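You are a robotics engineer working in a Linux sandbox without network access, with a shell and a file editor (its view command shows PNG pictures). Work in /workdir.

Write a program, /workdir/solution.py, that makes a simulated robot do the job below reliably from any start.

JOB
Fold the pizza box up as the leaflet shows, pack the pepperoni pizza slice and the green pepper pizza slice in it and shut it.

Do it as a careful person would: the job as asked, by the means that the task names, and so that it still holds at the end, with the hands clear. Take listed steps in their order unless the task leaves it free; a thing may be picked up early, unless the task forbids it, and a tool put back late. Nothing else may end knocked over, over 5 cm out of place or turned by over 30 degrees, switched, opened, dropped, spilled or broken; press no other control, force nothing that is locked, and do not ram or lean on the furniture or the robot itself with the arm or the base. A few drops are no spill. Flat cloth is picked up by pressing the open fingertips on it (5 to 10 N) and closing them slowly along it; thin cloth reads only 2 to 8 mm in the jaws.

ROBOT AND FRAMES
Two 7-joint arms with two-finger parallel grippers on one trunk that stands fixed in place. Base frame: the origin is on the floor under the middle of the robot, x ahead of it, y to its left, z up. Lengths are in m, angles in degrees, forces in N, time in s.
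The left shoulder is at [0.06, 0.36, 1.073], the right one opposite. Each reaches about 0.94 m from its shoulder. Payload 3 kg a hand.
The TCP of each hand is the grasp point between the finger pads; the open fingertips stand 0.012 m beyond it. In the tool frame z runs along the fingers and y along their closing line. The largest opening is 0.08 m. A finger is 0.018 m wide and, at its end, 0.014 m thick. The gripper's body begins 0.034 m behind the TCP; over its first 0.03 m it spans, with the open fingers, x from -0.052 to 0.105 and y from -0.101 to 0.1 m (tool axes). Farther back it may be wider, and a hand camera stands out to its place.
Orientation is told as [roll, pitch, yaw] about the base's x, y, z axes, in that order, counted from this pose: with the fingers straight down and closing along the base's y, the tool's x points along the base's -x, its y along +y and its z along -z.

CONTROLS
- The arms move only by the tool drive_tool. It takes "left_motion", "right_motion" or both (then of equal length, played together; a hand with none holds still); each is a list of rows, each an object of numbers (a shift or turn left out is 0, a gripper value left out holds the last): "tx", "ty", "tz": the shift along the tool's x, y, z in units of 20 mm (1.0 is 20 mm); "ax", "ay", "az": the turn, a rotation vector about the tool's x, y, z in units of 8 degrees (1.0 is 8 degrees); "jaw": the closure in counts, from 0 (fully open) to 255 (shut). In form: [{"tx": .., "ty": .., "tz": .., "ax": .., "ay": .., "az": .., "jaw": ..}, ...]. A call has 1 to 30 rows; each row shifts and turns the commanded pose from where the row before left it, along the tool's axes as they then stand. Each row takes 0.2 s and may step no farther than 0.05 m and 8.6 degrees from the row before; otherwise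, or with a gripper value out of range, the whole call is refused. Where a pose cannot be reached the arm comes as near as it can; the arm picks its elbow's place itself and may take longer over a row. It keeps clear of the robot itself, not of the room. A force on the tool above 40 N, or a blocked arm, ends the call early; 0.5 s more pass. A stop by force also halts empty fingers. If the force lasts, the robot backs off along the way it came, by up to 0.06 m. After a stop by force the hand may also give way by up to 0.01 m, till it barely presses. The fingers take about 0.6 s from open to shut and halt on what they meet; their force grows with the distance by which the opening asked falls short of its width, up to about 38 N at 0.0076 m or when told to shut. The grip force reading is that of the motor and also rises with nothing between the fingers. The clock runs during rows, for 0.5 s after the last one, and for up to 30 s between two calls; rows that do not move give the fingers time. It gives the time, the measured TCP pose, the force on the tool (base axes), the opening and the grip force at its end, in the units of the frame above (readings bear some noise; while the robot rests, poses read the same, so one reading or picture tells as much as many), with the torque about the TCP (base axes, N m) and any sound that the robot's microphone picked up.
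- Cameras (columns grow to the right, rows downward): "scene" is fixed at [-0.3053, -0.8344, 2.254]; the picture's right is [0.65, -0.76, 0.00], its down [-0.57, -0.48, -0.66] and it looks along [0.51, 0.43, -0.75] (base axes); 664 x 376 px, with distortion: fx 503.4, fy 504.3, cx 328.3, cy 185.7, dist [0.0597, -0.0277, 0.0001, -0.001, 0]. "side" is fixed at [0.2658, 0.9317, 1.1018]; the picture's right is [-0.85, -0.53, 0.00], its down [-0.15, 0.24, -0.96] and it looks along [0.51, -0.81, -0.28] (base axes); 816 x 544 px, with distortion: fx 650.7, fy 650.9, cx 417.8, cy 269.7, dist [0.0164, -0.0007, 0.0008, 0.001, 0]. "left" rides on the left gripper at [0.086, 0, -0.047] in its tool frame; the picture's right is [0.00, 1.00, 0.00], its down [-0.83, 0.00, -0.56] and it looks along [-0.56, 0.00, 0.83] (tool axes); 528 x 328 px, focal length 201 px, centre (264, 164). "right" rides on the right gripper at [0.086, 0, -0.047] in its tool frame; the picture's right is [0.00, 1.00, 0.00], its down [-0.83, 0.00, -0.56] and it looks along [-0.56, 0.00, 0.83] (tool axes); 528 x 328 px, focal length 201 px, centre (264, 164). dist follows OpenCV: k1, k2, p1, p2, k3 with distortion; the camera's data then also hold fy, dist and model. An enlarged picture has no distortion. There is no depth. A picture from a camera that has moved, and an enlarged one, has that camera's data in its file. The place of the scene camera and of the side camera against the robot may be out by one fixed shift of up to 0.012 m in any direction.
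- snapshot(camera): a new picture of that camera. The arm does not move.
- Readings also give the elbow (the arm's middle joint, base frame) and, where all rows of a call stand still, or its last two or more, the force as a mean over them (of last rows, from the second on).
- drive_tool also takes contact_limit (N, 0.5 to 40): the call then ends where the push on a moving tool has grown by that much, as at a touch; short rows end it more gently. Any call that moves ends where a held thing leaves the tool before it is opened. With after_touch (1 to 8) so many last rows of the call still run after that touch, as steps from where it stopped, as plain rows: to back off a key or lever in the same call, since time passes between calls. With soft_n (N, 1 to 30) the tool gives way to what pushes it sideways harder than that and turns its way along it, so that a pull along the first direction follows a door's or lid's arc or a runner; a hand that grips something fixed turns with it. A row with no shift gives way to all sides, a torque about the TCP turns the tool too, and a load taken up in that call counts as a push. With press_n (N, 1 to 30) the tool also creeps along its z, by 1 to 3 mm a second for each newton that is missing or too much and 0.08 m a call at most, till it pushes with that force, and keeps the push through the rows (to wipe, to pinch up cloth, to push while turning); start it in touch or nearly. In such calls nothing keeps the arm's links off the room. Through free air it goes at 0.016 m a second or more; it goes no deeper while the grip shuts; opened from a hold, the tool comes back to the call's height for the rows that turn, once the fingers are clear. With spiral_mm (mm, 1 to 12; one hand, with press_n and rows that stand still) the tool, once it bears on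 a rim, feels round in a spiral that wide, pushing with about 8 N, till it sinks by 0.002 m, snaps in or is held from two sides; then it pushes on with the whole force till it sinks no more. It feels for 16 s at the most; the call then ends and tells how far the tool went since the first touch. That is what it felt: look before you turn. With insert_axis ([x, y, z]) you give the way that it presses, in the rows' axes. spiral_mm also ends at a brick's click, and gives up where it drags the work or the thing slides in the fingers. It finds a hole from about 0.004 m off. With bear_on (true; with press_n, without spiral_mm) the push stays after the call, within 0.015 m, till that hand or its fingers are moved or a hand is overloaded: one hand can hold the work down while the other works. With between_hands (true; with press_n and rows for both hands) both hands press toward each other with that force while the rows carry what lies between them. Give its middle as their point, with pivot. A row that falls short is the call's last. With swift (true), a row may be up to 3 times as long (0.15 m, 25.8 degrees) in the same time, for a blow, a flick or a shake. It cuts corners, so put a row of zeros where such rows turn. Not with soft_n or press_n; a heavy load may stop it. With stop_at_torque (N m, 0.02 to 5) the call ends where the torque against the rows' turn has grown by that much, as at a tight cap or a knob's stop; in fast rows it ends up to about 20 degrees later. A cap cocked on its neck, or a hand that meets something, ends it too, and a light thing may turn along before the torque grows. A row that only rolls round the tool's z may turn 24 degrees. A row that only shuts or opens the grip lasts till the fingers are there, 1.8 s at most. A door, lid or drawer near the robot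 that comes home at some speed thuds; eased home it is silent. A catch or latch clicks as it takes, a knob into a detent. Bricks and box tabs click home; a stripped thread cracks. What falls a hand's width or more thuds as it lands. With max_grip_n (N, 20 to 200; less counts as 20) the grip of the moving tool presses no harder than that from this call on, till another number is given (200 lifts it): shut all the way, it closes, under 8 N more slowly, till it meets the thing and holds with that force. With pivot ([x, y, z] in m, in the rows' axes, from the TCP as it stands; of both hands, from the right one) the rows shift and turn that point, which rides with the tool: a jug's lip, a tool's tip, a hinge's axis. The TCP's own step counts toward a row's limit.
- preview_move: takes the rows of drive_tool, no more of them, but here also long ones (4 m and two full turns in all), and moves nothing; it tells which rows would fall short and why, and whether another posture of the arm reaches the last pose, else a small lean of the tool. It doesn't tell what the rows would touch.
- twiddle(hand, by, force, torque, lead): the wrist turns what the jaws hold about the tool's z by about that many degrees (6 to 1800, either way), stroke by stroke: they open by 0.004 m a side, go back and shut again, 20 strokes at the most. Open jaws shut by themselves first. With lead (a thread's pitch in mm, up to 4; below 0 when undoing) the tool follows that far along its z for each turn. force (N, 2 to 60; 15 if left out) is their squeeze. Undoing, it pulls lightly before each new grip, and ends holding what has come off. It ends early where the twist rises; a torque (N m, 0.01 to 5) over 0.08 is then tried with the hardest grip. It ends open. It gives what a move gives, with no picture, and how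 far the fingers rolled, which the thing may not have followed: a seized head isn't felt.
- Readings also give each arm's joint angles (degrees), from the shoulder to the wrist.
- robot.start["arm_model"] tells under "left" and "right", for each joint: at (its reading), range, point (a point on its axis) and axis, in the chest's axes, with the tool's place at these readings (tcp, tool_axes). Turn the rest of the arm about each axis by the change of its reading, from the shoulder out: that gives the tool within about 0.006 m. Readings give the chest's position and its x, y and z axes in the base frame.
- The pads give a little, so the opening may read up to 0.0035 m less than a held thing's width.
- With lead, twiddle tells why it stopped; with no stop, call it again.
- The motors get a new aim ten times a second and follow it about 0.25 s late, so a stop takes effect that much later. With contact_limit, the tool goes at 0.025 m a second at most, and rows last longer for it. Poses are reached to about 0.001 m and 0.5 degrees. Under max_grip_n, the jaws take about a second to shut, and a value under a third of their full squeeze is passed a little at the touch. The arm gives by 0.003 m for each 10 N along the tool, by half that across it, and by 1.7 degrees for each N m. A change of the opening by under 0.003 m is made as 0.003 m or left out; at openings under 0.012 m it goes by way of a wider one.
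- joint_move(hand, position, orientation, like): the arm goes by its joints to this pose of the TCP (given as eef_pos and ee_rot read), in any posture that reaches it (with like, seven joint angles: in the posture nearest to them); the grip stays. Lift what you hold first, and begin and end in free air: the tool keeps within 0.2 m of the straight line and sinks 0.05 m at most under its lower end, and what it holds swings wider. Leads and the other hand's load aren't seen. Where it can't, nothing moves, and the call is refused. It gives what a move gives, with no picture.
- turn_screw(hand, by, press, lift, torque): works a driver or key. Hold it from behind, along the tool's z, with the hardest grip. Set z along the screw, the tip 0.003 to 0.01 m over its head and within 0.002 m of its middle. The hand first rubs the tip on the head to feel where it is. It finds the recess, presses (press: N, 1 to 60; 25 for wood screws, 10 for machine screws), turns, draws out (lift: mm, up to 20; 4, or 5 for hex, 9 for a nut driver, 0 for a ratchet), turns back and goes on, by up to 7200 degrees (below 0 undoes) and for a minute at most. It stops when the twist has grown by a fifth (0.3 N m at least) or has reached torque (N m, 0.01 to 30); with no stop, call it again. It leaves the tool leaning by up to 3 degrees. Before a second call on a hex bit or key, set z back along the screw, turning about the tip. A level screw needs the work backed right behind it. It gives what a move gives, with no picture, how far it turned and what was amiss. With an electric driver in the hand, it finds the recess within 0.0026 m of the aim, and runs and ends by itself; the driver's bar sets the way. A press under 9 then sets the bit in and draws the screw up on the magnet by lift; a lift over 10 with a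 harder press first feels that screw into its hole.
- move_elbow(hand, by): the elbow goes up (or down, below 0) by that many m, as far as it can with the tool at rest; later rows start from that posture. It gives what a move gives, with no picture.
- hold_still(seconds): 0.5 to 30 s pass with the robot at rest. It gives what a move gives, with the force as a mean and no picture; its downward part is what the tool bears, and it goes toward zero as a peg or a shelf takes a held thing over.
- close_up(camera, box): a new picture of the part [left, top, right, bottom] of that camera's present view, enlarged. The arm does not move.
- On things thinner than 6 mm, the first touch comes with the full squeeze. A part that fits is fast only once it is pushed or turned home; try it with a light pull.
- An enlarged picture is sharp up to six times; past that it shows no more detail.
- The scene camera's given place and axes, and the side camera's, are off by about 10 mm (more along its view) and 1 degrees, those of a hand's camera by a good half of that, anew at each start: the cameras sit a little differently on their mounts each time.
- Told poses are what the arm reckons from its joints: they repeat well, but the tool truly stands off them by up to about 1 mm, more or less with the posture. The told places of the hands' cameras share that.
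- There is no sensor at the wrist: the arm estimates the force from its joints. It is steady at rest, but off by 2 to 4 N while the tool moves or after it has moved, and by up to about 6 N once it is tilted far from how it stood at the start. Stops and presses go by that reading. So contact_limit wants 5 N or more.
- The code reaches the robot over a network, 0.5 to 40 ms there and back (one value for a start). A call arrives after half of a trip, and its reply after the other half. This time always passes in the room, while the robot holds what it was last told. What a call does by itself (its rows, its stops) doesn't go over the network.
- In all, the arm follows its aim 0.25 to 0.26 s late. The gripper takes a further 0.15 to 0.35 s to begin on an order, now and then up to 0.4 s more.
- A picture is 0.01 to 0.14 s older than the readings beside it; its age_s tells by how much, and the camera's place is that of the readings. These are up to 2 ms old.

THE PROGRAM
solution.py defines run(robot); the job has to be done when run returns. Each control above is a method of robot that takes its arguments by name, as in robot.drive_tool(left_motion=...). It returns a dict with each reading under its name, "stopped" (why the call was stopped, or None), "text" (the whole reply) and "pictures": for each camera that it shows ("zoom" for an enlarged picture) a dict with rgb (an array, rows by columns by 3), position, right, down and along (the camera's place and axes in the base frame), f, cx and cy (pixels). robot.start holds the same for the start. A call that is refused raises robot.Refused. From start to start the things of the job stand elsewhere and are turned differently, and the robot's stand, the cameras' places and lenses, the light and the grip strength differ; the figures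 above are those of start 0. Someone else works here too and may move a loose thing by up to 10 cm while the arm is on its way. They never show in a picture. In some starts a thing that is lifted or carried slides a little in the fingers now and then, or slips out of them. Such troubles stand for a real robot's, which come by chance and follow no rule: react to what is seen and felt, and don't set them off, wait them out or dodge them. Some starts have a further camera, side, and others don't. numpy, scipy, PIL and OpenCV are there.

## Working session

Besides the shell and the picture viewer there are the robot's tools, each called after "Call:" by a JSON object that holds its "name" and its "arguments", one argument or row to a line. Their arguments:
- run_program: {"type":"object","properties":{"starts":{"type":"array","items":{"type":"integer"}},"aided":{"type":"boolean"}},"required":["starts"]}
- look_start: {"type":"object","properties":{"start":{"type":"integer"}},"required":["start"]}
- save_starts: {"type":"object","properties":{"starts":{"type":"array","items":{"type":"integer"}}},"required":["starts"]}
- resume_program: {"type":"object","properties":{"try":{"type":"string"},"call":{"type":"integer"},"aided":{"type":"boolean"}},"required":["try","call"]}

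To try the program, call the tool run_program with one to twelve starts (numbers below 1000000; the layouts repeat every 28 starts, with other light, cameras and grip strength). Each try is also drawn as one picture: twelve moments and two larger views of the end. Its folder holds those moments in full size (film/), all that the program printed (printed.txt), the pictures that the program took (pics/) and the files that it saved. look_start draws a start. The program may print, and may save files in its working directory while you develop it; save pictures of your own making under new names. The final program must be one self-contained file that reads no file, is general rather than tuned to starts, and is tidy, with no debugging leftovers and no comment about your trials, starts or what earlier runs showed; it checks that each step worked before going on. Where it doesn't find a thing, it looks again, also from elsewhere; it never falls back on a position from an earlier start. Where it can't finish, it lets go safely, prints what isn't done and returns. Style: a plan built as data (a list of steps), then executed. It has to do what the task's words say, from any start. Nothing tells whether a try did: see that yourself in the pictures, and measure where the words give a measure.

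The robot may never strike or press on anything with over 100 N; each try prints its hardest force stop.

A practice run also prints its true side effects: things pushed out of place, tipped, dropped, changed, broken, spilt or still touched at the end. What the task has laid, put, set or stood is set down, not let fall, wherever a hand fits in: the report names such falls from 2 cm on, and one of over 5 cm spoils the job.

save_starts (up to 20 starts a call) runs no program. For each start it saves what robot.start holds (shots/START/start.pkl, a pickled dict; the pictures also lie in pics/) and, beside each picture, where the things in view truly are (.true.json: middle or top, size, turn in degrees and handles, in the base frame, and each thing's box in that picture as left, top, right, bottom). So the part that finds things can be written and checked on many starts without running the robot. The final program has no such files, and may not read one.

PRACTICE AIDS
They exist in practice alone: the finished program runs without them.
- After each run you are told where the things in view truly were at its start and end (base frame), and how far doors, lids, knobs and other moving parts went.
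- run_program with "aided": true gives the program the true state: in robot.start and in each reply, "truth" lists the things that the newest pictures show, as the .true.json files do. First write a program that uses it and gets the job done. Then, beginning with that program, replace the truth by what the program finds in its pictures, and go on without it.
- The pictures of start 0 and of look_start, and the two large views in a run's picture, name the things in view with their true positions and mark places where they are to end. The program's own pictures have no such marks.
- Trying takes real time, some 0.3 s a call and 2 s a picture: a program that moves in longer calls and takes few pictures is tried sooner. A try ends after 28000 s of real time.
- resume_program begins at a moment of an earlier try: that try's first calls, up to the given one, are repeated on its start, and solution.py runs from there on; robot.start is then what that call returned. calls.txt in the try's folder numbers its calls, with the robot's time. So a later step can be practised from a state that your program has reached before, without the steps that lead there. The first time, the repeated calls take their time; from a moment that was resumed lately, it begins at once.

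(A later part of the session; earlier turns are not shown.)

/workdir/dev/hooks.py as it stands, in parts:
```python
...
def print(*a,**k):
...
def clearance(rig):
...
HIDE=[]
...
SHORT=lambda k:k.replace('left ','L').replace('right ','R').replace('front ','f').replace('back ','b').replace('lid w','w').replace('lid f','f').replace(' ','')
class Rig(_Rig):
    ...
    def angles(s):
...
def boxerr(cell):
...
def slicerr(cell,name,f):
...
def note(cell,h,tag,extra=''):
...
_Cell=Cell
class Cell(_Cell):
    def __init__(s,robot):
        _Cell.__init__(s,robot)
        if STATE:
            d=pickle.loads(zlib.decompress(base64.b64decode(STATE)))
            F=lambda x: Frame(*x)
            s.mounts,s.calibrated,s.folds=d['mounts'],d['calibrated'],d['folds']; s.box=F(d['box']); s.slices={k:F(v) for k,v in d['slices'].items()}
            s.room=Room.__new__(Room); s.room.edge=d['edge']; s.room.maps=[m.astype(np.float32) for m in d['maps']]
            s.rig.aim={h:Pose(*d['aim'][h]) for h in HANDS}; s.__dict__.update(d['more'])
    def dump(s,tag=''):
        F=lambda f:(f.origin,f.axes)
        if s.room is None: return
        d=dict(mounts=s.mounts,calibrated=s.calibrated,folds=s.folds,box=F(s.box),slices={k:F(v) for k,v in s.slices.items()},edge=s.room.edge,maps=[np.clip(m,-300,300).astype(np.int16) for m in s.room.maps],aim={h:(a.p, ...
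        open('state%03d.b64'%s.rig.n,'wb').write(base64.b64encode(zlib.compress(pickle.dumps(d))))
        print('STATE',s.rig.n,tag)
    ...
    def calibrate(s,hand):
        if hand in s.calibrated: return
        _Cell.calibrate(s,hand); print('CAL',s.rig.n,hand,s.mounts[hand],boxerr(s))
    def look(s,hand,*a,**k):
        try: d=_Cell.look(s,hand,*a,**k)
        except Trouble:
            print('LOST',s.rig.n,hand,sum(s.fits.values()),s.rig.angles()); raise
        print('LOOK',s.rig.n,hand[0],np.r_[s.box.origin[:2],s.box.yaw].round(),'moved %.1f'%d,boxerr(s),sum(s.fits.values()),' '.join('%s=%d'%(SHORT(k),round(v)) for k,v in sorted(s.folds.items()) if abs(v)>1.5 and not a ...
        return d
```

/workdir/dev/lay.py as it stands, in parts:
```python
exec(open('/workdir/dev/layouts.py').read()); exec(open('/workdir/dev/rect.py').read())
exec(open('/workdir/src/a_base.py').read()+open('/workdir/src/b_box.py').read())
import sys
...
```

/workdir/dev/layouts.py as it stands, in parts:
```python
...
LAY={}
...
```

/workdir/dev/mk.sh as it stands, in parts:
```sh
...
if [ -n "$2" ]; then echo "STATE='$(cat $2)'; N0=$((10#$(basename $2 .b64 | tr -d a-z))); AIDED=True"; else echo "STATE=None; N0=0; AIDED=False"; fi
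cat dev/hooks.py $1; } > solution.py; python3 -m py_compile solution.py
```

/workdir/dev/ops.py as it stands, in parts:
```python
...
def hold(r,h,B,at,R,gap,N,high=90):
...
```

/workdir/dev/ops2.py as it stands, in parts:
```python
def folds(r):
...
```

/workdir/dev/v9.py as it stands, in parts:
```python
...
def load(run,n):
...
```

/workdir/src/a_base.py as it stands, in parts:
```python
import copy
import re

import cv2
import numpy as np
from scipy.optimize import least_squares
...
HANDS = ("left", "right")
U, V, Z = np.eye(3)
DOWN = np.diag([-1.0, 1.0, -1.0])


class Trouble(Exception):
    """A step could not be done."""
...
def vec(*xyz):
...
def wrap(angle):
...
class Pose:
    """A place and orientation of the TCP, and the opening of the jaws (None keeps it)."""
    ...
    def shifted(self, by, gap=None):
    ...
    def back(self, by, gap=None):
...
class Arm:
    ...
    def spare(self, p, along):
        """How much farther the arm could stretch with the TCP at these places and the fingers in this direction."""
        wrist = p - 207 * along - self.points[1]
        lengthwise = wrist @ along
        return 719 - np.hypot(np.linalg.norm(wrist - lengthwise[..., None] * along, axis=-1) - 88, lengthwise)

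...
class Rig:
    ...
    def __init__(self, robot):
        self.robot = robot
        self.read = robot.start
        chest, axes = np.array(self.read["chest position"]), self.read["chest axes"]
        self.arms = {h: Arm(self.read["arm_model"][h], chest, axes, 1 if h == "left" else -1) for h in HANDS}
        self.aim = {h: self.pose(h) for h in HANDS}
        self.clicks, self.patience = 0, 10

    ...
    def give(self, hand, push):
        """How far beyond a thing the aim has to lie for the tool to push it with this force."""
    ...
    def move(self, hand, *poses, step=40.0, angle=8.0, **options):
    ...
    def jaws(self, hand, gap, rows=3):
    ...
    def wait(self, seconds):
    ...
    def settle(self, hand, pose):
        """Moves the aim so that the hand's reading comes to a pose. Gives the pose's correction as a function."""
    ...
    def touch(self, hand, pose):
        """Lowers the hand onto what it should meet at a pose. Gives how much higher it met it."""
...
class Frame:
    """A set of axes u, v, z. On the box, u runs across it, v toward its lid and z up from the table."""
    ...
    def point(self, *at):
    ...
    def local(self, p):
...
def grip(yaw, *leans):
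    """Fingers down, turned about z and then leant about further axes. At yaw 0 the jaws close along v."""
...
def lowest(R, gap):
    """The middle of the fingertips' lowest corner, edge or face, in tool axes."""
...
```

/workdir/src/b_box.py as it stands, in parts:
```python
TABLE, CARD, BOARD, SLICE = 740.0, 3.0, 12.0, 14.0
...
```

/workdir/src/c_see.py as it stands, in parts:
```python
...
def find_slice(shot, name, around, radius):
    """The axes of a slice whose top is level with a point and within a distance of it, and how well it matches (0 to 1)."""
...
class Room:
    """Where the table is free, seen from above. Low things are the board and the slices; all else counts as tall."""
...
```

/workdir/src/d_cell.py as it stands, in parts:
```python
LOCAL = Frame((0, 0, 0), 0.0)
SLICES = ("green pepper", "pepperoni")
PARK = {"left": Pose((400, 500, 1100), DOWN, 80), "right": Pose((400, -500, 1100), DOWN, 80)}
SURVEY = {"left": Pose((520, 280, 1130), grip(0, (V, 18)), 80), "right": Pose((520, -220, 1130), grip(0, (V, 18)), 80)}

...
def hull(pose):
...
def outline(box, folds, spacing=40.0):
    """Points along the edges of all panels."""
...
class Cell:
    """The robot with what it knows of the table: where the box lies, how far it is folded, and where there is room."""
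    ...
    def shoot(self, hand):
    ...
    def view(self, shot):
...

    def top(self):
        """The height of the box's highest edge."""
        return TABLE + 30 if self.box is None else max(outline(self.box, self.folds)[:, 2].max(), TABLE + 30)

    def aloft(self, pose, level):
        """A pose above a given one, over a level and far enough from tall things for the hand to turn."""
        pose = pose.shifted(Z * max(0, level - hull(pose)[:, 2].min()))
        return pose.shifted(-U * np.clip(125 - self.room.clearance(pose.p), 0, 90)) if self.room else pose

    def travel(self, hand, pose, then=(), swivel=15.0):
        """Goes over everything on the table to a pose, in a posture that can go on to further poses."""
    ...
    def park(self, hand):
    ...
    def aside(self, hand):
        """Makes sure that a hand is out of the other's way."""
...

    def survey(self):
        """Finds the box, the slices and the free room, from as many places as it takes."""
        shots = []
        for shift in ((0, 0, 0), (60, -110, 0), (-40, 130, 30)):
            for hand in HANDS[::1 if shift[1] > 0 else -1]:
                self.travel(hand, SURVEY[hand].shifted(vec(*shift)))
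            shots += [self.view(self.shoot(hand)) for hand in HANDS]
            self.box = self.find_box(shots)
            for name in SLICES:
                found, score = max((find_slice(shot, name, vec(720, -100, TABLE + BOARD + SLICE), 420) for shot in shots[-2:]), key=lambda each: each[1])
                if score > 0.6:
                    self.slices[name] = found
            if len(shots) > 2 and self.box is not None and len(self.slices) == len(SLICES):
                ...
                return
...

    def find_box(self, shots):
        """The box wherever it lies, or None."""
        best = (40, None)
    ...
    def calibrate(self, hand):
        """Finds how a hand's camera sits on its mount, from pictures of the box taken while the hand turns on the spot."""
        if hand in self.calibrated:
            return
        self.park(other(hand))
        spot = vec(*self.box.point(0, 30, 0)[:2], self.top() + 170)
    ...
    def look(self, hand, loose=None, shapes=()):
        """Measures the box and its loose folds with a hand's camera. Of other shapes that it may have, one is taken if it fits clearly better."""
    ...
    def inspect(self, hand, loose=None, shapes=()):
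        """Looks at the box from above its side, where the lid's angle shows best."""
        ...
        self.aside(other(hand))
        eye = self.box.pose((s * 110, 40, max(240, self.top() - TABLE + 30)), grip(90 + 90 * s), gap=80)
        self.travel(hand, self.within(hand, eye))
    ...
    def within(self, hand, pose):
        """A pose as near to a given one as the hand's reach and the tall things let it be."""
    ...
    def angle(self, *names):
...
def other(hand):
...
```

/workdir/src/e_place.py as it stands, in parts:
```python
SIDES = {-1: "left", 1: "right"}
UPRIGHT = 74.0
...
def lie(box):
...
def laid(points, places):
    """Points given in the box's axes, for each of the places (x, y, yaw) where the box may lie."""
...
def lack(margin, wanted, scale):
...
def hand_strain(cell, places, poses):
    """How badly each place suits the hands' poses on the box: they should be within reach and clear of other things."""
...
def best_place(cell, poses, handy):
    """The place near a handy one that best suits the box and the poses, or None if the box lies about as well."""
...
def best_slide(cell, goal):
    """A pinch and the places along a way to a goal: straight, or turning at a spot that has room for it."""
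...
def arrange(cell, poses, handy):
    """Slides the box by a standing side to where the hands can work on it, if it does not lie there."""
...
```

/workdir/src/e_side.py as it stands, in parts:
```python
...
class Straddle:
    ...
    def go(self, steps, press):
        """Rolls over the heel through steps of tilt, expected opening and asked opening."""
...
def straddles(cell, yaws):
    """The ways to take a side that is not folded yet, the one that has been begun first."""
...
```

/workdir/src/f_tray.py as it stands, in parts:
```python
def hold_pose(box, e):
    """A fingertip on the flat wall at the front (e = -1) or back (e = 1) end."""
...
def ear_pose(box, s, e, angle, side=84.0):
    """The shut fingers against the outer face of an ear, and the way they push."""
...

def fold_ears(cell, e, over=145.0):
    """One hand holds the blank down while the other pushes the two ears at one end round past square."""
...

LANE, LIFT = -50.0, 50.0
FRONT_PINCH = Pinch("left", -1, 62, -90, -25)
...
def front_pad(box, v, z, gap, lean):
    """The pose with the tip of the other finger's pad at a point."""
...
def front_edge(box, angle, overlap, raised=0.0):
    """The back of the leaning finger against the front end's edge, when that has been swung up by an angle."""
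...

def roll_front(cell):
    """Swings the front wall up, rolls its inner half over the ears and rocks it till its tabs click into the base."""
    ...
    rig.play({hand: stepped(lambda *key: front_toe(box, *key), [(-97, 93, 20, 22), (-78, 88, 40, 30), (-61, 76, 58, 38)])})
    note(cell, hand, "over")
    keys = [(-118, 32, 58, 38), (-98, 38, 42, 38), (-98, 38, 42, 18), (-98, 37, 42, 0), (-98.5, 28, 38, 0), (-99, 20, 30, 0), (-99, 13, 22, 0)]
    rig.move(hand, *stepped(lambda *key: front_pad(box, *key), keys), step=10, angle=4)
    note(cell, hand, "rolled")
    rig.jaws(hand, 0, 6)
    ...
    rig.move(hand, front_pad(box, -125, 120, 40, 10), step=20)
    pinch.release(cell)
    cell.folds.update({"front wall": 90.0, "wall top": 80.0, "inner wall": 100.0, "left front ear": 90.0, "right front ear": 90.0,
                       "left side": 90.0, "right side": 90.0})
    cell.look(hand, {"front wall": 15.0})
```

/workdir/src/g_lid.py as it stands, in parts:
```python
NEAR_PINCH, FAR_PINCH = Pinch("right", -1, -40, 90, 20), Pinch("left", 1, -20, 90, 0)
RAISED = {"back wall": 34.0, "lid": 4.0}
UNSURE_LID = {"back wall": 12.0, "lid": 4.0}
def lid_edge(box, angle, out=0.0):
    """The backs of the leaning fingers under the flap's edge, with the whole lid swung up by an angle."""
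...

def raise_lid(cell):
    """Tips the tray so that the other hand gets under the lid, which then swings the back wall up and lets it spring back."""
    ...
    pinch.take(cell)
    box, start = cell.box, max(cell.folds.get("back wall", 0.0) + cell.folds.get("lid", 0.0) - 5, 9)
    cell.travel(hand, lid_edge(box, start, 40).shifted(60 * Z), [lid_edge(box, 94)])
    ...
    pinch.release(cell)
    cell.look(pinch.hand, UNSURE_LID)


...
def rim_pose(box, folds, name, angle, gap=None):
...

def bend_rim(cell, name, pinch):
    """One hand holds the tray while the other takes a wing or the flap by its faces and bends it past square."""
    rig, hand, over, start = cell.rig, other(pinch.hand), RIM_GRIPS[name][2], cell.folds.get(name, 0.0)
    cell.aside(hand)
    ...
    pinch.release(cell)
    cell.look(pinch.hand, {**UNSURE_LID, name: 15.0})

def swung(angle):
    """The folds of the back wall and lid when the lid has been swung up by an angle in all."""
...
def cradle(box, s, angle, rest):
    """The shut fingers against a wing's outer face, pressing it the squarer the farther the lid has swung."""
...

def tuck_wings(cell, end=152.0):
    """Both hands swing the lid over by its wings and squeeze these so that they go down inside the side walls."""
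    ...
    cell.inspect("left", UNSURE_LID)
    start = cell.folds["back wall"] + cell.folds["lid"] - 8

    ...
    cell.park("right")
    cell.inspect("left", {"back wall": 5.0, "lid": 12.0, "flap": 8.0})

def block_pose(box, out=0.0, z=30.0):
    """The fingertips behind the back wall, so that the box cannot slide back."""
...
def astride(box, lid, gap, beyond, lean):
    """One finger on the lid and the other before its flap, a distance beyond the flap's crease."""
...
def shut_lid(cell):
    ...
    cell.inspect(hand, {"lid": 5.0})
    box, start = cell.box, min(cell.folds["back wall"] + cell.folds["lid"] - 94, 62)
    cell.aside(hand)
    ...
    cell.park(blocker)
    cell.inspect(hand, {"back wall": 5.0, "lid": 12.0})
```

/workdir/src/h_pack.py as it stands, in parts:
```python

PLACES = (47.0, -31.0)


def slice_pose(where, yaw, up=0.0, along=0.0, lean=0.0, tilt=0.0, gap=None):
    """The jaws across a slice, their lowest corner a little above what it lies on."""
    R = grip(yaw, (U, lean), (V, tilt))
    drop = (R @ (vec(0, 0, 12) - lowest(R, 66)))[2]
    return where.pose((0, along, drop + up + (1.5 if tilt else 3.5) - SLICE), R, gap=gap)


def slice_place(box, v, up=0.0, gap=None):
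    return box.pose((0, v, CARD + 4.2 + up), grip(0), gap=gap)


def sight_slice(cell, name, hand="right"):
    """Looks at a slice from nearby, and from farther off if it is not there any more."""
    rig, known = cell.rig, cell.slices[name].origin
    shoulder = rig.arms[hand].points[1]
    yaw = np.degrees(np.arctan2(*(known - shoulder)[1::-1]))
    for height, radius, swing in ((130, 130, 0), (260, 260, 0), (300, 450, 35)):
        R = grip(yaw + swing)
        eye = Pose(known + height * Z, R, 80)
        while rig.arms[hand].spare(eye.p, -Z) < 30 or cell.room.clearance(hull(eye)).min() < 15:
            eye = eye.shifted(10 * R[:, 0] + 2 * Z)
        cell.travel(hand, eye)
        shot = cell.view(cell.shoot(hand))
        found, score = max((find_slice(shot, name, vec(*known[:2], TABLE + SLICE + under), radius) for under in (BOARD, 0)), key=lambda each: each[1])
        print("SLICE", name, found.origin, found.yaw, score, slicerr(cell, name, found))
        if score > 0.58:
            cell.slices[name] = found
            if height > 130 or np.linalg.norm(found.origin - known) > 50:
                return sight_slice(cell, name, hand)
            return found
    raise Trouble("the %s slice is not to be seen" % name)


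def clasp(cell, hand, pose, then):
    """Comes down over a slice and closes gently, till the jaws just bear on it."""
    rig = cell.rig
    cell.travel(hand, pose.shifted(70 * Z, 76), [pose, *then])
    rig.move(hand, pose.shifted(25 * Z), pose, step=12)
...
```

```bash
cd /workdir; python3 - <<'E'
def sub(f,a,b,n=1):
    s=open(f).read(); assert s.count(a)>=1,(f,a); open(f,'w').write(s.replace(a,b) if n==0 else s.replace(a,b,n))
def cut(f,a,b,new):
    s=open(f).read(); i=s.index(a); j=s.index(b,i) if b else len(s); open(f,'w').write(s[:i]+new+s[j:])
sub('src/a_base.py','import re\n','import re\nfrom collections import Counter, namedtuple\nfrom functools import partial\n')
cut('src/d_cell.py','    def top(self):','    def aloft','''    def top(self, shape={}):
        """The height of the box's highest edge."""
        return TABLE + 30 if self.box is None else max(outline(self.box, {**self.folds, **shape})[:, 2].max(), TABLE + 30)

''')
cut('src/d_cell.py','    def survey(self):','    def find_box','''    def overviews(self):
        """Pictures of the whole table by both hands, from one pair of places after another."""
        for shift in ((0, 0, 0), (60, -110, 0), (-40, 130, 30)):
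            for hand in HANDS[::1 if shift[1] > 0 else -1]:
                self.travel(hand, SURVEY[hand].shifted(vec(*shift)))
            yield [self.view(self.shoot(hand)) for hand in HANDS]

    def survey(self):
        """Finds the box, the slices and the free room, from as many places as it takes."""
        shots = []
        for pair in self.overviews():
            shots += pair
            self.box = self.find_box(pair)
            for name in SLICES:
                found, score = max((find_slice(shot, name, vec(720, -100, TABLE + BOARD + SLICE), 420) for shot in pair), key=lambda each: each[1])
                if score > MATCH:
                    self.slices[name] = found
            if len(shots) > 2 and self.box is not None and len(self.slices) == len(SLICES):
                self.room = Room(shots, self.box, self.slices.values())
                return
        raise Trouble("the box or a slice is not to be seen")

    def relocate(self, loose, shapes):
        """Measures the box anew, and searches the table for it if it is not where it was."""
        overviews = self.overviews()
        while True:
            try:
                return self.inspect("left", loose, shapes)
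            except Trouble:
                pair = next(overviews, None)
                if pair is None:
                    raise
                self.box = self.find_box(pair) or self.box

''')
sub('src/d_cell.py','SLICES = ("green pepper", "pepperoni")\n','SLICES = ("green pepper", "pepperoni")\nMATCH = 0.58\n')
sub('src/d_cell.py','max(240, self.top() - TABLE + 30))','max(240, *(self.top(shape) - TABLE + 30 for shape in ({}, *shapes))))')
sub('src/d_cell.py','''        if hand in self.calibrated:
            return
''','')

# ---- tray
cut('src/f_tray.py','def fold_ears(','LANE, LIFT','''def ears(e):
    return [SIDES[s] + (" front ear" if e < 0 else " back ear") for s in SIDES]


def ear_shapes(e):
    return [dict(zip(ears(e), angles)) for angles in ((0, 0), (0, 85), (85, 0), (85, 85))]


def ear_poses(cell, e):
    hand = HANDS[e < 0]
    return [(other(hand), hold_pose(LOCAL, -e))] + [(hand, ear_pose(LOCAL, s, e, angle)[0]) for s in SIDES for angle in (-20, 140)]


def fold_ears(cell, e, over=145.0):
    """One hand holds the blank down while the other pushes the two ears at one end round past square."""
    rig, hand = cell.rig, HANDS[e < 0]
    holder = other(hand)
    cell.aside(hand)
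    cell.travel(holder, hold_pose(cell.box, -e).shifted(100 * Z))
    cell.look(holder)
    rig.move(holder, hold_pose(cell.box, -e).shifted(70 * Z))
    rise = rig.touch(holder, hold_pose(cell.box, -e))
    rig.move(holder, hold_pose(cell.box, -e).shifted(rise * Z + rig.give(holder, -20 * Z)), step=2)
    for s, name in zip(SIDES, ears(e)):
        if cell.angle(name) > 60:
            continue

        def at(angle, push=0.0):
            pose, way = ear_pose(cell.box, s, e, angle, cell.angle(SIDES[s] + " side"))
            return pose.shifted(rig.give(hand, push * way))

        start = min(cell.angle(name), 20) - 20
        cell.travel(hand, at(start).shifted(70 * Z), [at(over)])
        cell.look(hand)
        rig.move(hand, at(start).shifted(45 * Z), at(start), step=15)
        rig.move(hand, *(at(angle, 1.2) for angle in np.linspace(start + 8, over, 18)), step=10)
        rig.wait(8)
        note(cell, hand, name)
        rig.move(hand, *(at(angle) for angle in np.linspace(over - 8, 66, 7)), at(66).shifted(80 * Z), step=12)
        cell.folds[name] = 0.59 * over
    rig.shift(holder, rig.give(holder, 20 * Z) + 2 * Z, step=4)
    rig.shift(holder, 100 * Z)
    cell.park(holder)
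    cell.travel(hand, cell.box.pose((0, 60 * e, 150), grip(-90 * e), gap=80))
    cell.look(hand, shapes=ear_shapes(e)[:3])


''')
sub('src/f_tray.py','''def roll_front(cell):''','''def front_poses(cell):
    poses = front_edge(LOCAL, 0, -25, LIFT), front_edge(LOCAL, 30, 5), front_pad(LOCAL, -118, 32, 58, 38), front_pad(LOCAL, -99, 13, 22, 0)
    return [(FRONT_PINCH.hand, FRONT_PINCH.pose(LOCAL))] + [("right", pose) for pose in poses]


def roll_front(cell):''')
sub('src/f_tray.py','''    pinch.release(cell)
    cell.folds.update({"front wall"''','''    pinch.release(cell)
    if rig.clicks - before < 2:
        raise Trouble("the tabs did not click home")
    cell.folds.update({"front wall"''')

# ---- lid
sub('src/g_lid.py','''def raise_lid(cell):''','''def lid_poses(cell):
    return [(NEAR_PINCH.hand, NEAR_PINCH.pose(LOCAL)), ("left", lid_edge(LOCAL, 9, 40)), ("left", lid_edge(LOCAL, 94))]


def raise_lid(cell):''')
sub('src/g_lid.py','max(cell.folds.get("back wall", 0.0) + cell.folds.get("lid", 0.0) - 5, 9)','max(cell.angle(*LID) - 5, 9)')
sub('src/g_lid.py','RAISED = {','LID = ("back wall", "lid")\nRAISED = {')
sub('src/g_lid.py','''    cell.look(pinch.hand, UNSURE_LID)
''','''    cell.look(pinch.hand, UNSURE_LID, [swung(8)])
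''')
sub('src/g_lid.py','''def bend_rim(cell, name, pinch):''','''def rim_poses(cell, name, pinch):
    poses = [rim_pose(LOCAL, cell.folds, name, angle).back(off) for angle, off in ((0, 60), (50, 0), (60, 60), (110, 0))]
    return [(pinch.hand, pinch.pose(LOCAL))] + [(other(pinch.hand), pose) for pose in poses]


def bend_rim(cell, name, pinch):''')
sub('src/g_lid.py','RIM_GRIPS[name][2], cell.folds.get(name, 0.0)','RIM_GRIPS[name][2], cell.angle(name)')
sub('src/g_lid.py','''    note(cell, hand, "over")
''','''    note(cell, hand, "over")
    if rig.gap(hand) < 0.8:
        raise Trouble("the %s slipped out of the jaws" % name)
''')
sub('src/g_lid.py','''    cell.look(pinch.hand, {**UNSURE_LID, name: 15.0})''','''    cell.look(pinch.hand, {**UNSURE_LID, name: 15.0}, [{name: start}])''')
sub('src/g_lid.py','''def tuck_wings(cell, end=152.0):''','''def tuck_poses(cell):
    poses = [(hand, cradle(LOCAL, s, angle, 58).back(40)) for hand, s in zip(HANDS, (1, -1)) for angle in (30, 90, 152)]
    return poses + [("right", block_pose(LOCAL, 35)), ("left", astride(LOCAL, 62, 80, 22, 20))]


def tuck_wings(cell, end=152.0):''')
sub('src/g_lid.py','start = cell.folds["back wall"] + cell.folds["lid"] - 8','start = cell.angle(*LID) - 8')
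sub('src/g_lid.py','''cell.inspect("left", {"back wall": 5.0, "lid": 12.0, "flap": 8.0})''','''cell.inspect("left", {"back wall": 5.0, "lid": 12.0, "flap": 8.0}, [swung(100), swung(125)])''')
sub('src/g_lid.py','min(cell.folds["back wall"] + cell.folds["lid"] - 94, 62)','min(cell.angle(*LID) - 94, 62)')
sub('src/g_lid.py','''    cell.inspect(hand, {"back wall": 5.0, "lid": 12.0})''','''    cell.inspect(hand, {"back wall": 5.0, "lid": 12.0}, [{**swung(angle), "flap": 65.0} for angle in (145, 165)])''')

open('src/h_pack.py','w').write('''

PLACES = (47.0, -31.0)
LEVELS = (BOARD, 0.0, CARD)


class Clasp:
    """The right hand's light hold on a slice, by its long sides."""

    hand = "right"

    def __init__(self, yaw, along=0.0, lean=0.0, tilt=0.0):
        self.yaw, self.along, self.lean, self.tilt, self.rest = yaw, along, lean, tilt, []

    def pose(self, where, up=0.0, gap=None):
        """The jaws across a slice, their lowest corner a little above what it lies on."""
        R = grip(self.yaw, (U, self.lean), (V, self.tilt))
        drop = (R @ (vec(0, 0, 12) - lowest(R, 66)))[2]
        return where.pose((0, self.along, drop + up + (1.5 if self.tilt else 3.5) - SLICE), R, gap=gap)

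    def spare(self, cell, where):
        pose = self.pose(where)
        return cell.rig.arms[self.hand].spare(pose.p, pose.R[:, 2])

    def take(self, cell, name, then):
        """Comes down over a slice and closes gently, till the jaws just bear on it."""
        rig, seen = cell.rig, cell.slices[name]
        cell.travel(self.hand, self.pose(seen, 70, 76), [self.pose(seen), self.pose(then)])
        where, score = find_slice(cell.view(cell.shoot(self.hand)), name, seen.origin, 20)
        print("SLICE take", where.origin, where.yaw, score, slicerr(cell, name, where))
        if score < MATCH or np.linalg.norm(where.origin - seen.origin) > 12 or abs(wrap(where.yaw - seen.yaw)) > 10:
            raise Trouble("the %s slice has been moved" % name)
        rig.move(self.hand, self.pose(where, 25), self.pose(where), step=12)
        rig.settle(self.hand, self.pose(where))
        cell.hold, self.rest = self, [self.pose(where)]
        for gap in (64, 60, 56.5, 53):
            rig.jaws(self.hand, gap, 4)
        note(cell, self.hand, "clasp")
        return where

    def carry(self, cell, name, *poses, **speed):
        """Moves the slice along. If it slips out, notes where to look for it."""
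        rig = cell.rig
        rig.patience = 0
        try:
            rig.move(self.hand, *poses, **speed)
        finally:
            cell.slices[name] = Frame((*rig.pose(self.hand).p[:2], cell.slices[name].origin[2]), cell.slices[name].yaw)
            rig.patience = PATIENCE

    def slid(self, cell, name):
        """Looks at the slice in the jaws. Gives how far along it they hold it."""
        pose = cell.rig.pose(self.hand)
        found, score = find_slice(cell.view(cell.shoot(self.hand)), name, pose.p + Z * (SLICE - 15.5), 50)
        across, along, _ = found.local(pose.p)
        print("SLICE in hand", across, along, score, slicerr(cell, name, found))
        if score < MATCH or abs(across) > 8:
            raise Trouble("the %s slice is not in the jaws" % name)
        return along * np.sign(pose.R[:, 0] @ found.way(0, 1, 0) * -self.yaw)

    def release(self, cell):
        """Sets the slice down where it may rest, and lets go."""
        rig, cell.hold = cell.rig, None
        rig.move(self.hand, self.rest[-1].shifted(Z * max(0, (rig.aim[self.hand].p - self.rest[-1].p)[2])), step=20)
        rig.move(self.hand, self.rest[-1].shifted(Z * min(7, (rig.aim[self.hand].p - self.rest[-1].p)[2])), step=12)
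        rig.move(self.hand, self.rest[-1], step=3)
        note(cell, self.hand, "down")
        rig.jaws(self.hand, 60, 4)
        rig.shift(self.hand, 65 * Z, step=20)


def sight_slice(cell, name):
    """Looks at a slice from nearby, and from farther off and other sides if it is not there any more."""
    hand = Clasp.hand
    for height, radius, swing in ((130, 60, 0), (240, 200, 0), (130, 60, 0), (280, 450, 35), (130, 60, 35), (280, 450, -35), (130, 60, -35)):
        known = cell.slices[name].origin
        yaw = np.degrees(np.arctan2(*(known - cell.rig.arms[hand].points[1])[1::-1]))
        cell.travel(hand, cell.within(hand, Pose(known + height * Z, grip(yaw + swing), 80)))
        shot = cell.view(cell.shoot(hand))
        found, score = max((find_slice(shot, name, vec(*known[:2], TABLE + SLICE + level), radius) for level in LEVELS[:2]), key=lambda each: each[1])
        print("SLICE", name, found.origin, found.yaw, score, slicerr(cell, name, found))
        if score > MATCH:
            cell.slices[name] = found
            if radius < 100:
                return found
    raise Trouble("the %s slice is not to be seen" % name)


def upright_clasp(cell, where):
    return Clasp(min((-90, 90), key=lambda yaw: abs(wrap(where.yaw + yaw - 40))))


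def fetch_slice(cell, name):
    """Takes a far slice by its near end with a leaning hand, and draws it along the board to where the hand can stand over it."""
    where, shoulder = cell.slices[name], cell.rig.arms[Clasp.hand].points[1]
    near = np.sign(where.local(shoulder)[1])
    clasps = [Clasp(90 * near, along * near, -lean * near, tilt) for along in (25, 45) for lean in range(10, 36, 5) for tilt in (-6, 0, 6)]
    clasp = min(clasps, key=lambda each: lack(each.spare(cell, where), 25, 5) + abs(each.lean) / 20 + abs(each.tilt) / 3 + abs(each.along) / 50)
    vacated = next(iter(cell.packed.values()), where).origin
    toward = (shoulder - where.origin) * (1, 1, 0)
    for share in np.linspace(0, 1, 11):
        goal = Frame(where.origin + share * (vacated - where.origin) * (1, 1, 0) + 22 * toward / np.linalg.norm(toward), where.yaw)
        if Clasp(90).spare(cell, goal) > 30:
            break
    print("FETCH", clasp.__dict__, clasp.spare(cell, where), goal.origin, Clasp(90).spare(cell, goal))
    where = clasp.take(cell, name, goal)
    clasp.carry(cell, name, clasp.pose(where, 3), clasp.pose(goal, 3), step=8)
    clasp.rest = [clasp.pose(goal)]
    clasp.release(cell)
    cell.slices[name] = goal


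def slice_place(box, v, yaw=90):
    """Where a slice is to lie in the box, turned so that a clasp's jaws close along the box."""
    return Frame(box.point(0, v, CARD + SLICE + 0.7), box.yaw - yaw)


def pack_poses(cell):
    return [(Clasp.hand, Clasp(90).pose(slice_place(LOCAL, v))) for v in PLACES[len(cell.packed):]]


def pack_slice(cell):
    """Lays the nearer of the slices that are left into the box, and sees that it lies there."""
    rig, hand, v = cell.rig, Clasp.hand, PLACES[len(cell.packed)]
    name = max((each for each in SLICES if each not in cell.packed), key=lambda each: Clasp(90).spare(cell, cell.slices[each]))
    cell.aside(other(hand))
    for _ in range(3):
        where = sight_slice(cell, name)
        if Clasp(90).spare(cell, where) > 5:
            break
        fetch_slice(cell, name)
    clasp = upright_clasp(cell, where)

    def above(up, at=v, gap=None):
        return clasp.pose(slice_place(cell.box, at, clasp.yaw), up, gap)

    where = clasp.take(cell, name, slice_place(cell.box, v, clasp.yaw))
    clasp.carry(cell, name, clasp.pose(where, 12), step=4)
    clasp.carry(cell, name, clasp.pose(where, TABLE + SLICE + 74 - where.origin[2]), step=12)
    clasp.carry(cell, name, above(68, min(v, 10)), step=25, angle=6)
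    cell.look(hand)
    clasp.along = clasp.slid(cell, name)
    clasp.carry(cell, name, above(60), step=12)
    clasp.rest = [above(0)]
    clasp.release(cell)
    rig.move(hand, above(130, v - 30, 80), step=20)
    found, score = find_slice(cell.view(cell.shoot(hand)), name, cell.box.point(0, v, CARD + SLICE), 40)
    print("SLICE placed", name, cell.box.local(found.origin), found.yaw, score, slicerr(cell, name, found))
    if score < MATCH or np.abs(cell.box.local(found.origin)[:2] - (0, v)).max() > 25:
        raise Trouble("the %s slice does not lie in the box" % name)
    cell.packed[name] = where
''')
sub('src/a_base.py','self.clicks, self.patience = 0, 10','self.clicks, self.patience = 0, PATIENCE')
sub('src/a_base.py','DOWN = np.diag([-1.0, 1.0, -1.0])\n','DOWN = np.diag([-1.0, 1.0, -1.0])\nPATIENCE = 10\n')

open('src/i_plan.py','w').write('''

# A step: what it does, the test of its being done, the hands' poses on the box and a place of the box that suits them,
# and the shapes in which a failed attempt may leave the box.
Step = namedtuple("Step", "words action done poses handy shapes", defaults=(None, None, ()))
ATTEMPTS = 4
ACROSS, ASLANT, FACING = (630, 100, 2), (620, 150, 20), (640, 120, 80)


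def sides_up(count):
    return lambda cell: sum(cell.angle(SIDES[s] + " side") >= UPRIGHT - 8 * (cell.angle(*ears(1)) > 60) for s in SIDES) >= count


def folded(least, *names):
    return lambda cell: cell.angle(*names) >= least


def ears_step(words, e):
    return Step(words, partial(fold_ears, e=e), lambda cell: min(map(cell.angle, ears(e))) > 60, partial(ear_poses, e=e), ACROSS, ear_shapes(e))


def rim_step(name, pinch, handy):
    return Step("bend the lid's " + name, partial(bend_rim, name=name, pinch=pinch), folded(35, name),
                partial(rim_poses, name=name, pinch=pinch), handy, [{name: angle} for angle in (0, 30, 60)])


SIDE_SHAPES = [{SIDES[s] + " side": angle} for s in SIDES for angle in (15, 40, 80)]
LID_SHAPES = [swung(angle) for angle in range(40, 181, 20)]
PLAN = [
    Step("find the box and the slices", Cell.survey, lambda cell: cell.room is not None),
    Step("gauge the left camera", partial(Cell.calibrate, hand="left"), lambda cell: "left" in cell.calibrated),
    Step("fold up one side", fold_side, sides_up(1), shapes=SIDE_SHAPES),
    Step("fold up the other side", fold_side, sides_up(2), side_poses, ACROSS, SIDE_SHAPES),
    Step("gauge the right camera", partial(Cell.calibrate, hand="right"), lambda cell: "right" in cell.calibrated),
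    ears_step("fold in the back ears", 1),
    ears_step("fold in the front ears", -1),
    Step("roll the front wall over the ears and lock it", roll_front, folded(85, "inner wall"), front_poses, ACROSS),
    Step("raise the back wall and the lid", raise_lid, folded(24, *LID), lid_poses, ASLANT, [swung(angle) for angle in (0, 20, 40)]),
    rim_step("flap", NEAR_PINCH, ASLANT),
    rim_step("right wing", NEAR_PINCH, FACING),
    rim_step("left wing", FAR_PINCH, FACING),
    Step("pack one slice", pack_slice, lambda cell: len(cell.packed) > 0, pack_poses, FACING),
    Step("pack the other slice", pack_slice, lambda cell: len(cell.packed) > 1, pack_poses, FACING),
    Step("swing the lid over with its wings inside", tuck_wings, folded(135, *LID), tuck_poses, FACING, LID_SHAPES),
    Step("shut the lid with its flap inside", shut_lid, folded(173, *LID), shapes=LID_SHAPES),
]


def retreat(cell):
    """Backs both hands away from the work; one that holds something goes last, and sets it down first."""
    rig = cell.rig

    def back_off(hand):
        if rig.aim[hand].p[2] < TABLE + 280:
            rig.jaws(hand, max(rig.gap(hand), 30) if rig.gap(hand) > 0.8 else 0)
            rig.move(hand, rig.aim[hand].back(45), step=10)

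    def rise(hand):
        rig.shift(hand, Z * max(0, TABLE + 300 - rig.aim[hand].p[2]), step=25)

    for hand in sorted(HANDS, key=lambda each: cell.hold is not None and cell.hold.hand == each):
        let_go = (lambda _: cell.hold.release(cell)) if cell.hold and cell.hold.hand == hand else back_off
        for action in (let_go, rise, cell.park):
            try:
                action(hand)
            except (Trouble, rig.robot.Refused) as trouble:
                print("While backing off: %s." % trouble)


def execute(cell, plan):
    """Does the first step that is not done, till none is left or one has failed too often. Gives the steps left."""
    attempts = Counter()
    while True:
        left = [step for step in plan if not step.done(cell)]
        if not left or attempts[left[0].words] == ATTEMPTS:
            return left
        step, cell.rig.patience = left[0], PATIENCE
        attempts[step.words] += 1
        begin(cell, step)
        try:
            if attempts[step.words] > 1 and cell.room:
                cell.relocate(None, step.shapes)
            if not step.done(cell):
                if step.poses and cell.angle(*LID) < 70:
                    arrange(cell, step.poses(cell), step.handy)
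                step.action(cell)
        except (Trouble, cell.rig.robot.Refused) as trouble:
            print("Could not %s: %s." % (step.words, trouble))
            retreat(cell)


def run(robot):
    cell = Cell(robot)
    left = execute(cell, PLAN)
    retreat(cell)
    print("Not done: %s." % "; ".join(step.words for step in left) if left else "The box is folded, packed and shut.")
''')
sub('dev/hooks.py',"if k in('done','packed','clicks')})","if k in('done',)},packed={k:F(v) for k,v in s.packed.items()})")
sub('dev/hooks.py',"s.__dict__.update(d['more'])","s.__dict__.update(d['more']); s.packed={k:F(v) for k,v in d.get('packed',{}).items()}")
cut('dev/hooks.py','    def look(s,hand',None,'''    def look(s,hand,*a,**k):
        B=s.box
        try: _Cell.look(s,hand,*a,**k)
        except Trouble:
            print('LOST',s.rig.n,hand,sum(s.fits.values()),s.rig.angles()); raise
        d=np.linalg.norm(s.box.origin-B.origin)+2*abs(wrap(s.box.yaw-B.yaw))
        print('LOOK',s.rig.n,hand[0],np.r_[s.box.origin[:2],s.box.yaw].round(),'moved %.1f'%d,boxerr(s),sum(s.fits.values()),' '.join('%s=%d'%(SHORT(k),round(v)) for k,v in sorted(s.folds.items()) if abs(v)>1.5 and not any(x in k for x in HIDE)),'|',s.rig.angles())
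STOP_AT=None
class Enough(Exception): pass
def begin(cell,step):
    cell.dump(step.words)
    if STOP_AT and STOP_AT in step.words: raise Enough()
    if cell.angle('inner wall')>85: HIDE[:]=['ear','front wall','inner','top','side']
_run=run
def run(robot):
    try: _run(robot)
    except Enough: print('ENOUGH')
    except Exception:
        import traceback; print('CRASH',traceback.format_exc())
''')
sub('dev/hooks.py',"        if hand in s.calibrated: return\n","")
sub('src/i_plan.py','partial(Cell.calibrate, hand="left")','lambda cell: cell.calibrate("left")')
sub('src/i_plan.py','partial(Cell.calibrate, hand="right")','lambda cell: cell.calibrate("right")')
sub('src/i_plan.py','Cell.survey,','lambda cell: cell.survey(),')
E
echo "" > dev/full.py; dev/mk.sh dev/full.py
cat > dev/p1.py <<'E'
import glob,pickle,time,sys
exec(''.join(open(f).read() for f in sorted(glob.glob('/workdir/src/[a-y]_*.py'))))
exec(open('/workdir/dev/layouts.py').read())
np.set_printoptions(precision=0,suppress=True,linewidth=200)
ROOMS=pickle.load(open('/tmp/rooms.pkl','rb'))
class R: pass
def mkcell(n):
    r=R(); r.start=pickle.load(open(f'/workdir/shots/{n}/start.pkl','rb')); c=Cell(r)
    b=LAY[n]['pizza box']; c.box=Frame((*(1000*np.array(b['centre'][:2])),740),b['yaw'])
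    c.room=Room.__new__(Room); c.room.edge,c.room.maps=ROOMS[n]; c.calibrated={'left'}
    for k in SLICES:
        t=LAY[n][k+' pizza slice']; c.slices[k]=Frame((*(1000*np.array(t['centre'][:2])),766),t['yaw'])
    return c
def margins(c,poses):
    P=lie(c.box)[None]
    sp=min(c.rig.arms[h].spare(laid([p.p],P)[0,0],c.box.axes@p.R[:,2]) for h,p in poses)
    hr=c.room.clearance(laid(np.vstack([hull(p) for _,p in poses]),P)).min()
    sh=outline(LOCAL,c.folds); pts=laid(sh,P)[0]
    return 'r%d h%d b%d e%d'%(sp,hr,c.room.clearance(pts).min(),pts[(sh[:,2]<10)&(abs(sh[:,1])<150),0].min()-c.room.edge)
AFTER={3:{'left side':84,'right side':84},5:{'left back ear':85,'right back ear':85},6:{'left front ear':85,'right front ear':85},7:{'front wall':90,'wall top':80,'inner wall':100},8:RAISED,9:{'flap':65},10:{'right wing':58},11:{'left wing':58}}
if __name__=='__main__':
  for n in map(int,sys.argv[1:]) if sys.argv[1:] else range(28):
    c=mkcell(n); t=time.time()
    yaw = min((-90, 90), key=lambda each: abs(wrap(c.box.yaw + each + 70)))
    j=min(straddles(c, (yaw,)), key=lambda each: hand_strain(c, lie(c.box)[None], each.poses()) + each.pose(0).p[0] / 100)
    out=['%d %s e%d s%d %s'%(n,lie(c.box),c.room.edge,j.s,margins(c,j.poses()))]; c.folds[SIDES[j.s]+' side']=84
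    worst={}
    for i,st in enumerate(PLAN):
        if i==4: c.calibrated.add('right')
        if st.poses:
            poses=st.poses(c); g=best_place(c,poses,st.handy)
            if g is not None:
                try:
                    p,boxes=best_slide(c,g); w=np.array([lie(b) for b in boxes]); cl=c.room.clearance(laid(outline(LOCAL,c.folds),w)).min(1)
                    out.append('%d>%s%s%+d%s c%d/%d'%(i,g,p.hand[0],p.s,'' if np.linalg.norm(w[12]-(2*w[0]+w[-1])/3)<1 else str(w[12][:2]),cl[0],cl.min()))
                except Trouble: out.append('%d NOSLIDE'%i)
                c.box=Frame((*g[:2],740),g[2])
            m=margins(c,poses)
            if min(int(x[1:]) for x in m.split())<15: out.append('[%d: %s]'%(i,m))
        c.folds.update(AFTER.get(i,{}))
        if i==12: c.packed['a']=1
    print(*out,'%.0fs'%(time.time()-t))
E
python3 dev/p1.py
```

```text
Traceback (most recent call last):
  File "/workdir/dev/p1.py", line 25, in <module>
    j=min(straddles(c, (yaw,)), key=lambda each: hand_strain(c, lie(c.box)[None], each.poses()) + each.pose(0).p[0] / 100)
  File "/workdir/dev/p1.py", line 25, in <lambda>
    j=min(straddles(c, (yaw,)), key=lambda each: hand_strain(c, lie(c.box)[None], each.poses()) + each.pose(0).p[0] / 100)
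                                                 ~~~~~~~~~~~^^^^^^^^^^^^^^^^^^^^^^^^^^^^^^^^^^^
  File "<string>", line 870, in hand_strain
  File "<string>", line 99, in spare
ValueError: matmul: Input operand 1 has a mismatch in its core dimension 0, with gufunc signature (n?,k),(k,m?)->(n?,m?) (size 1 is different from 3)
```

```bash
cd /workdir; sed -i 's/lengthwise = wrist @ along/lengthwise = (wrist * along).sum(axis=-1)/' src/a_base.py; python3 dev/p1.py
```

```text
0 [ 713.  284. -180.] e475 s1 r108 h165 b10 e98 3>[650. 140.  -0.]l+1[690. 320.] c10/10 6>[590. 170.   0.]r-1 c25/24 7>[630. 150. -19.]l-1 c50/30 8>[640. 150.  20.]l-1 c111/108 10>[630. 120.  80.]r-1 c108/93 14>[590. 340.  89.]l-1 c100/100 3s
1 [642.  87.  -3.] e410 s-1 r138 h170 b84 e87 7>[630. 170.   0.]r-1 c84/80 8>[620. 130.  20.]r-1 c80/80 10>[630. 120.  80.]r-1 c161/135 14>[640. 180.  84.]r-1 c149/135 2s
2 [731. 213.  -8.] e520 s-1 r77 h145 b50 e56 3>[640. 100.   2.]l-1 c50/50 6>[640.  90.  -2.]r-1 c80/68 7>[640. 180.   2.]r-1 c68/68 8>[670. 150.  18.]r-1 c195/187 10>[650.  80.  80.]r-1[690. 120.] c187/142 14>[640. 260.  90.]l-1 c146/146 3s
3 [700. 198.  -8.] e530 s-1 r105 h207 b143 e15 3>[650. 100.   2.]l-1 c143/55 6>[650. 110.  -4.]r-1 c55/55 8>[680. 150.  18.]r-1 c160/160 10>[660.  60.  80.]r-1[690. 120.] c175/105 14>[660.  50.  84.]r-1 c105/100 2s
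4 [681. 253.  29.] e405 s-1 r168 h137 b42 e92 3>[620. 210.   4.]l-1 c42/21 6>[550. 250.  -0.]l-1 c25/25 8>[620. 150.  20.]l-1 c160/55 10>[600. 160.  80.]r-1 c55/30 2s
5 [660. 252. -19.] e470 s-1 r143 h132 b15 e16 3>[600. 190.   2.]l-1 c15/15 6>[620. 210. -17.]l-1 c30/30 7>[590. 100.   0.]l-1 c55/24 8>[630. 150.  20.]r-1 c41/28 10>[620. 120.  80.]r-1 c63/31 2s
6 [691. 119.  36.] e475 s-1 r143 h213 b73 e25 3>[630. 100.   2.]l-1 c73/65 8>[630. 150.  20.]r-1 c160/123 9>[630. 130.  20.]r-1 c207/196 10>[630. 120.  80.]r-1 c196/175 14>[610. 120.  78.]r-1 c175/175 2s
7 [629. 203.  28.] e480 s-1 r212 h255 b124 e-33 3>[630. 100.   2.]l-1[690. 160.] c124/43 6>[610. 120.   2.]r-1 c43/43 8>[640. 150.  20.]r-1 c164/159 10>[630. 120.  80.]r-1 c164/145 2s
8 [691. 179.  -9.] e530 s-1 r110 h248 b170 e4 5>[650. 100.   2.]l-1 c170/170 6>[640.  70.   0.]r-1 c173/145 7>[650. 110.   2.]r-1 c145/145 8>[680. 150.  18.]r-1 c225/192 10>[660.  60.  80.]r-1[690. 120.] c225/200 14>[660. 160.  87.]r-1 c230/230 2s
9 [651. 179. -22.] e435 s-1 r138 h130 b15 e38 3>[630. 150.   2.]l-1 c15/15 5>[620. 160.   2.]r-1 c25/25 6>[610. 150.  -0.]r-1 c35/25 7>[570. 150.   0.]r-1 c25/25 8>[620. 150.  20.]r-1 c125/109 10>[630. 120.  80.]r-1 c109/75 14>[610. 100.  78.]r-1 c92/69 3s
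10 [714.  93.   0.] e470 s-1 r75 h119 b25 e104 3>[630. 100.   2.]l-1 c25/25 6>[610. 120.   2.]r-1 c35/35 8>[630. 150.  20.]r-1 c155/144 10>[630. 120.  80.]r-1 c144/135 14>[630.  90.  80.]r-1 c143/113 2s
11 [692. 393.   8.] e530 s-1 r131 h255 b170 e7 3>[650. 100.   2.]l-1 c170/79 6>[650.  90.  -5.]r-1 c86/86 [6: r36 h30 b98 e14] [7: r151 h116 b98 e14] 8>[680. 150.  18.]r-1 c131/129 10>[660.  60.  80.]r-1[690. 120.] c147/114 14>[660.  80.  84.]r-1 c116/115 2s
12 [723. 166.  -1.] e475 s-1 r84 h127 b55 e106 3>[610. 110.   2.]l-1[690. 160.] c55/20 6>[590. 170.   0.]r-1 c24/24 8>[640. 150.  20.]r-1 c169/160 10>[630. 120.  80.]r-1 c160/98 14>[600. 240.  82.]r-1 c100/100 2s
13 [649. 226.  24.] e430 s-1 r192 h163 b41 e41 3>[630. 100.   2.]l-1 c41/41 6>[600. 140.   2.]r-1 c43/43 8>[620. 150.  20.]r-1 c165/140 10>[630. 120.  80.]r-1 c140/110 14>[620. 110.  80.]r-1 c125/125 2s
14 [616.  98.  17.] e470 s-1 r187 h250 b136 e-22 3>[630. 100.   2.]l-1 c136/132 8>[630. 150.  20.]r-1 c189/185 10>[630. 120.  80.]r-1 c185/170 2s
15 [615.  70. -13.] e475 s-1 r146 h157 b30 e-24 5>[610. 100.   4.]r-1 c30/30 10>[630. 120.  80.]r-1[630. 120.] c123/100 14>[620. 140.  80.]r-1 c110/110 2s
16 [571. 301.  -8.] e420 s-1 r242 h144 b60 e-3 3>[620. 250.   2.]l-1 c60/25 5>[580. 250.   4.]l-1 c25/24 6>[530. 280.   0.]l-1 c25/25 8>[620. 170.  20.]l-1 c130/25 10>[590. 200.  78.]r-1[600. 200.] c25/25 12>[610. 140.  82.]l+1 c69/25 14>[570. 150.  87.]l+1 c25/24 3s
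17 [635. 232.  22.] e410 s-1 r204 h183 b21 e49 3>[570. 120.  -0.]l-1[630. 240.] c21/21 6>[530. 170.   0.]r-1 c32/32 8>[620. 150.  20.]r-1 c138/55 10>[630. 120.  80.]r-1 c55/37 14>[610. 100.  78.]r-1 c37/37 3s
18 [653.  84.  -8.] e235 s1 r58 h81 b5 e263 3>[730.  90.  -0.]l+1[690. 120.] c5/5 5>[710. 180.   7.]l+1[690. 160.] c65/25 6>[770.  30. -22.]l-1 c45/21 [6: r3 h5 b21 e395] 7>[750. 120.  12.]l-1 c21/21 9>[700. 160.  16.]r-1 c78/23 10>[780. -40.  52.]r-1 c23/-9 11 NOSLIDE 12 NOSLIDE 14>[600. 310.  84.]r-1[690. 200.] c17/-37 [14: r20 h-35 b-28 e258] 62s
19 [687. 230.  -5.] e530 s-1 r125 h187 b95 e8 3>[650. 150.   2.]l-1 c95/24 6>[680. 220. -24.]l-1[690. 200.] c24/24 [6: r29 h17 b70 e7] 7>[650. 150.   2.]l-1[690. 200.] c70/24 9>[670. 150.  20.]r-1 c125/125 10>[670.  70.  76.]r-1[690. 120.] c127/25 14>[660.  80.  84.]r-1 c25/25 3s
20 [640. 282.   9.] e455 s-1 r189 h175 b76 e29 3>[570. 100.  -0.]l-1[600. 240.] c76/20 8>[620. 150.  20.]r-1 c70/45 10>[630. 120.  80.]r-1 c70/25 14>[620. 120.  82.]r-1 c25/25 2s
21 [644. 249.   3.] e470 s-1 r177 h170 b100 e29 3>[630. 100.   2.]l-1 c100/62 8>[630. 150.  20.]r-1 c114/107 10>[630. 120.  80.]r-1 c125/122 2s
22 [682. 236.   4.] e410 s-1 r139 h94 b15 e125 3>[620. 210.   2.]l-1 c15/15 5>[580. 220.   2.]l-1 c25/25 6>[570. 210.  -0.]r-1 c35/25 7>[540. 210.   0.]r-1 c25/25 8>[620. 150.  20.]r-1 c125/45 10>[630. 140.  78.]l+1 c45/26 12>[630. 110.  80.]l+1 c60/36 14>[560. 120.  82.]l+1 c36/32 4s
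23 [700. 110.  -7.] e470 s-1 r86 h127 b60 e77 3>[630. 100.   2.]l-1 c60/55 8>[630. 150.  20.]r-1 c159/145 10>[630. 120.  80.]r-1 c145/139 2s
24 [616. 134.  -3.] e395 s-1 r177 h165 b25 e76 5>[640. 140.   2.]r-1 c25/25 6>[610. 140.   0.]r-1 c25/25 7>[680. 100.   9.]r-1[660. 160.] c30/21 10>[630. 120.  80.]r-1 c80/70 14>[650. 150.  84.]r-1 c116/116 2s
25 [703. 151.   0.] e475 s-1 r101 h135 b10 e88 3>[630. 170.   2.]l-1[660. 200.] c10/10 6>[590. 190.   0.]r-1 c30/30 7>[630. 190. -22.]l-1 c50/35 8>[640. 150.  20.]l-1 c84/84 10>[630. 120.  80.]r-1 c90/60 14>[590.  90.  73.]l+1[660. 120.] c73/30 [14: r34 h20 b30 e-5] 3s
26 [699. 178.  38.] e400 s-1 r150 h165 b20 e107 3>[620. 100.   2.]l-1[660. 120.] c20/17 6>[600. 160.   0.]r-1 c26/25 8>[640. 150.  16.]r-1[660. 160.] c25/25 10>[630. 120.  80.]r-1 c96/96 14>[600. 110.  78.]r-1 c119/119 2s
27 [663. 161.   3.] e485 s-1 r144 h167 b32 e33 6>[600. 190.  -2.]r-1 c32/32 7>[620. 170. -10.]r-1 c92/68 8>[640. 150.  20.]r-1 c140/131 10>[630. 120.  80.]r-1 c131/89 14>[670. 160.  92.]r-1 c89/89 [14: r33 h14 b118 e85] 3s
```

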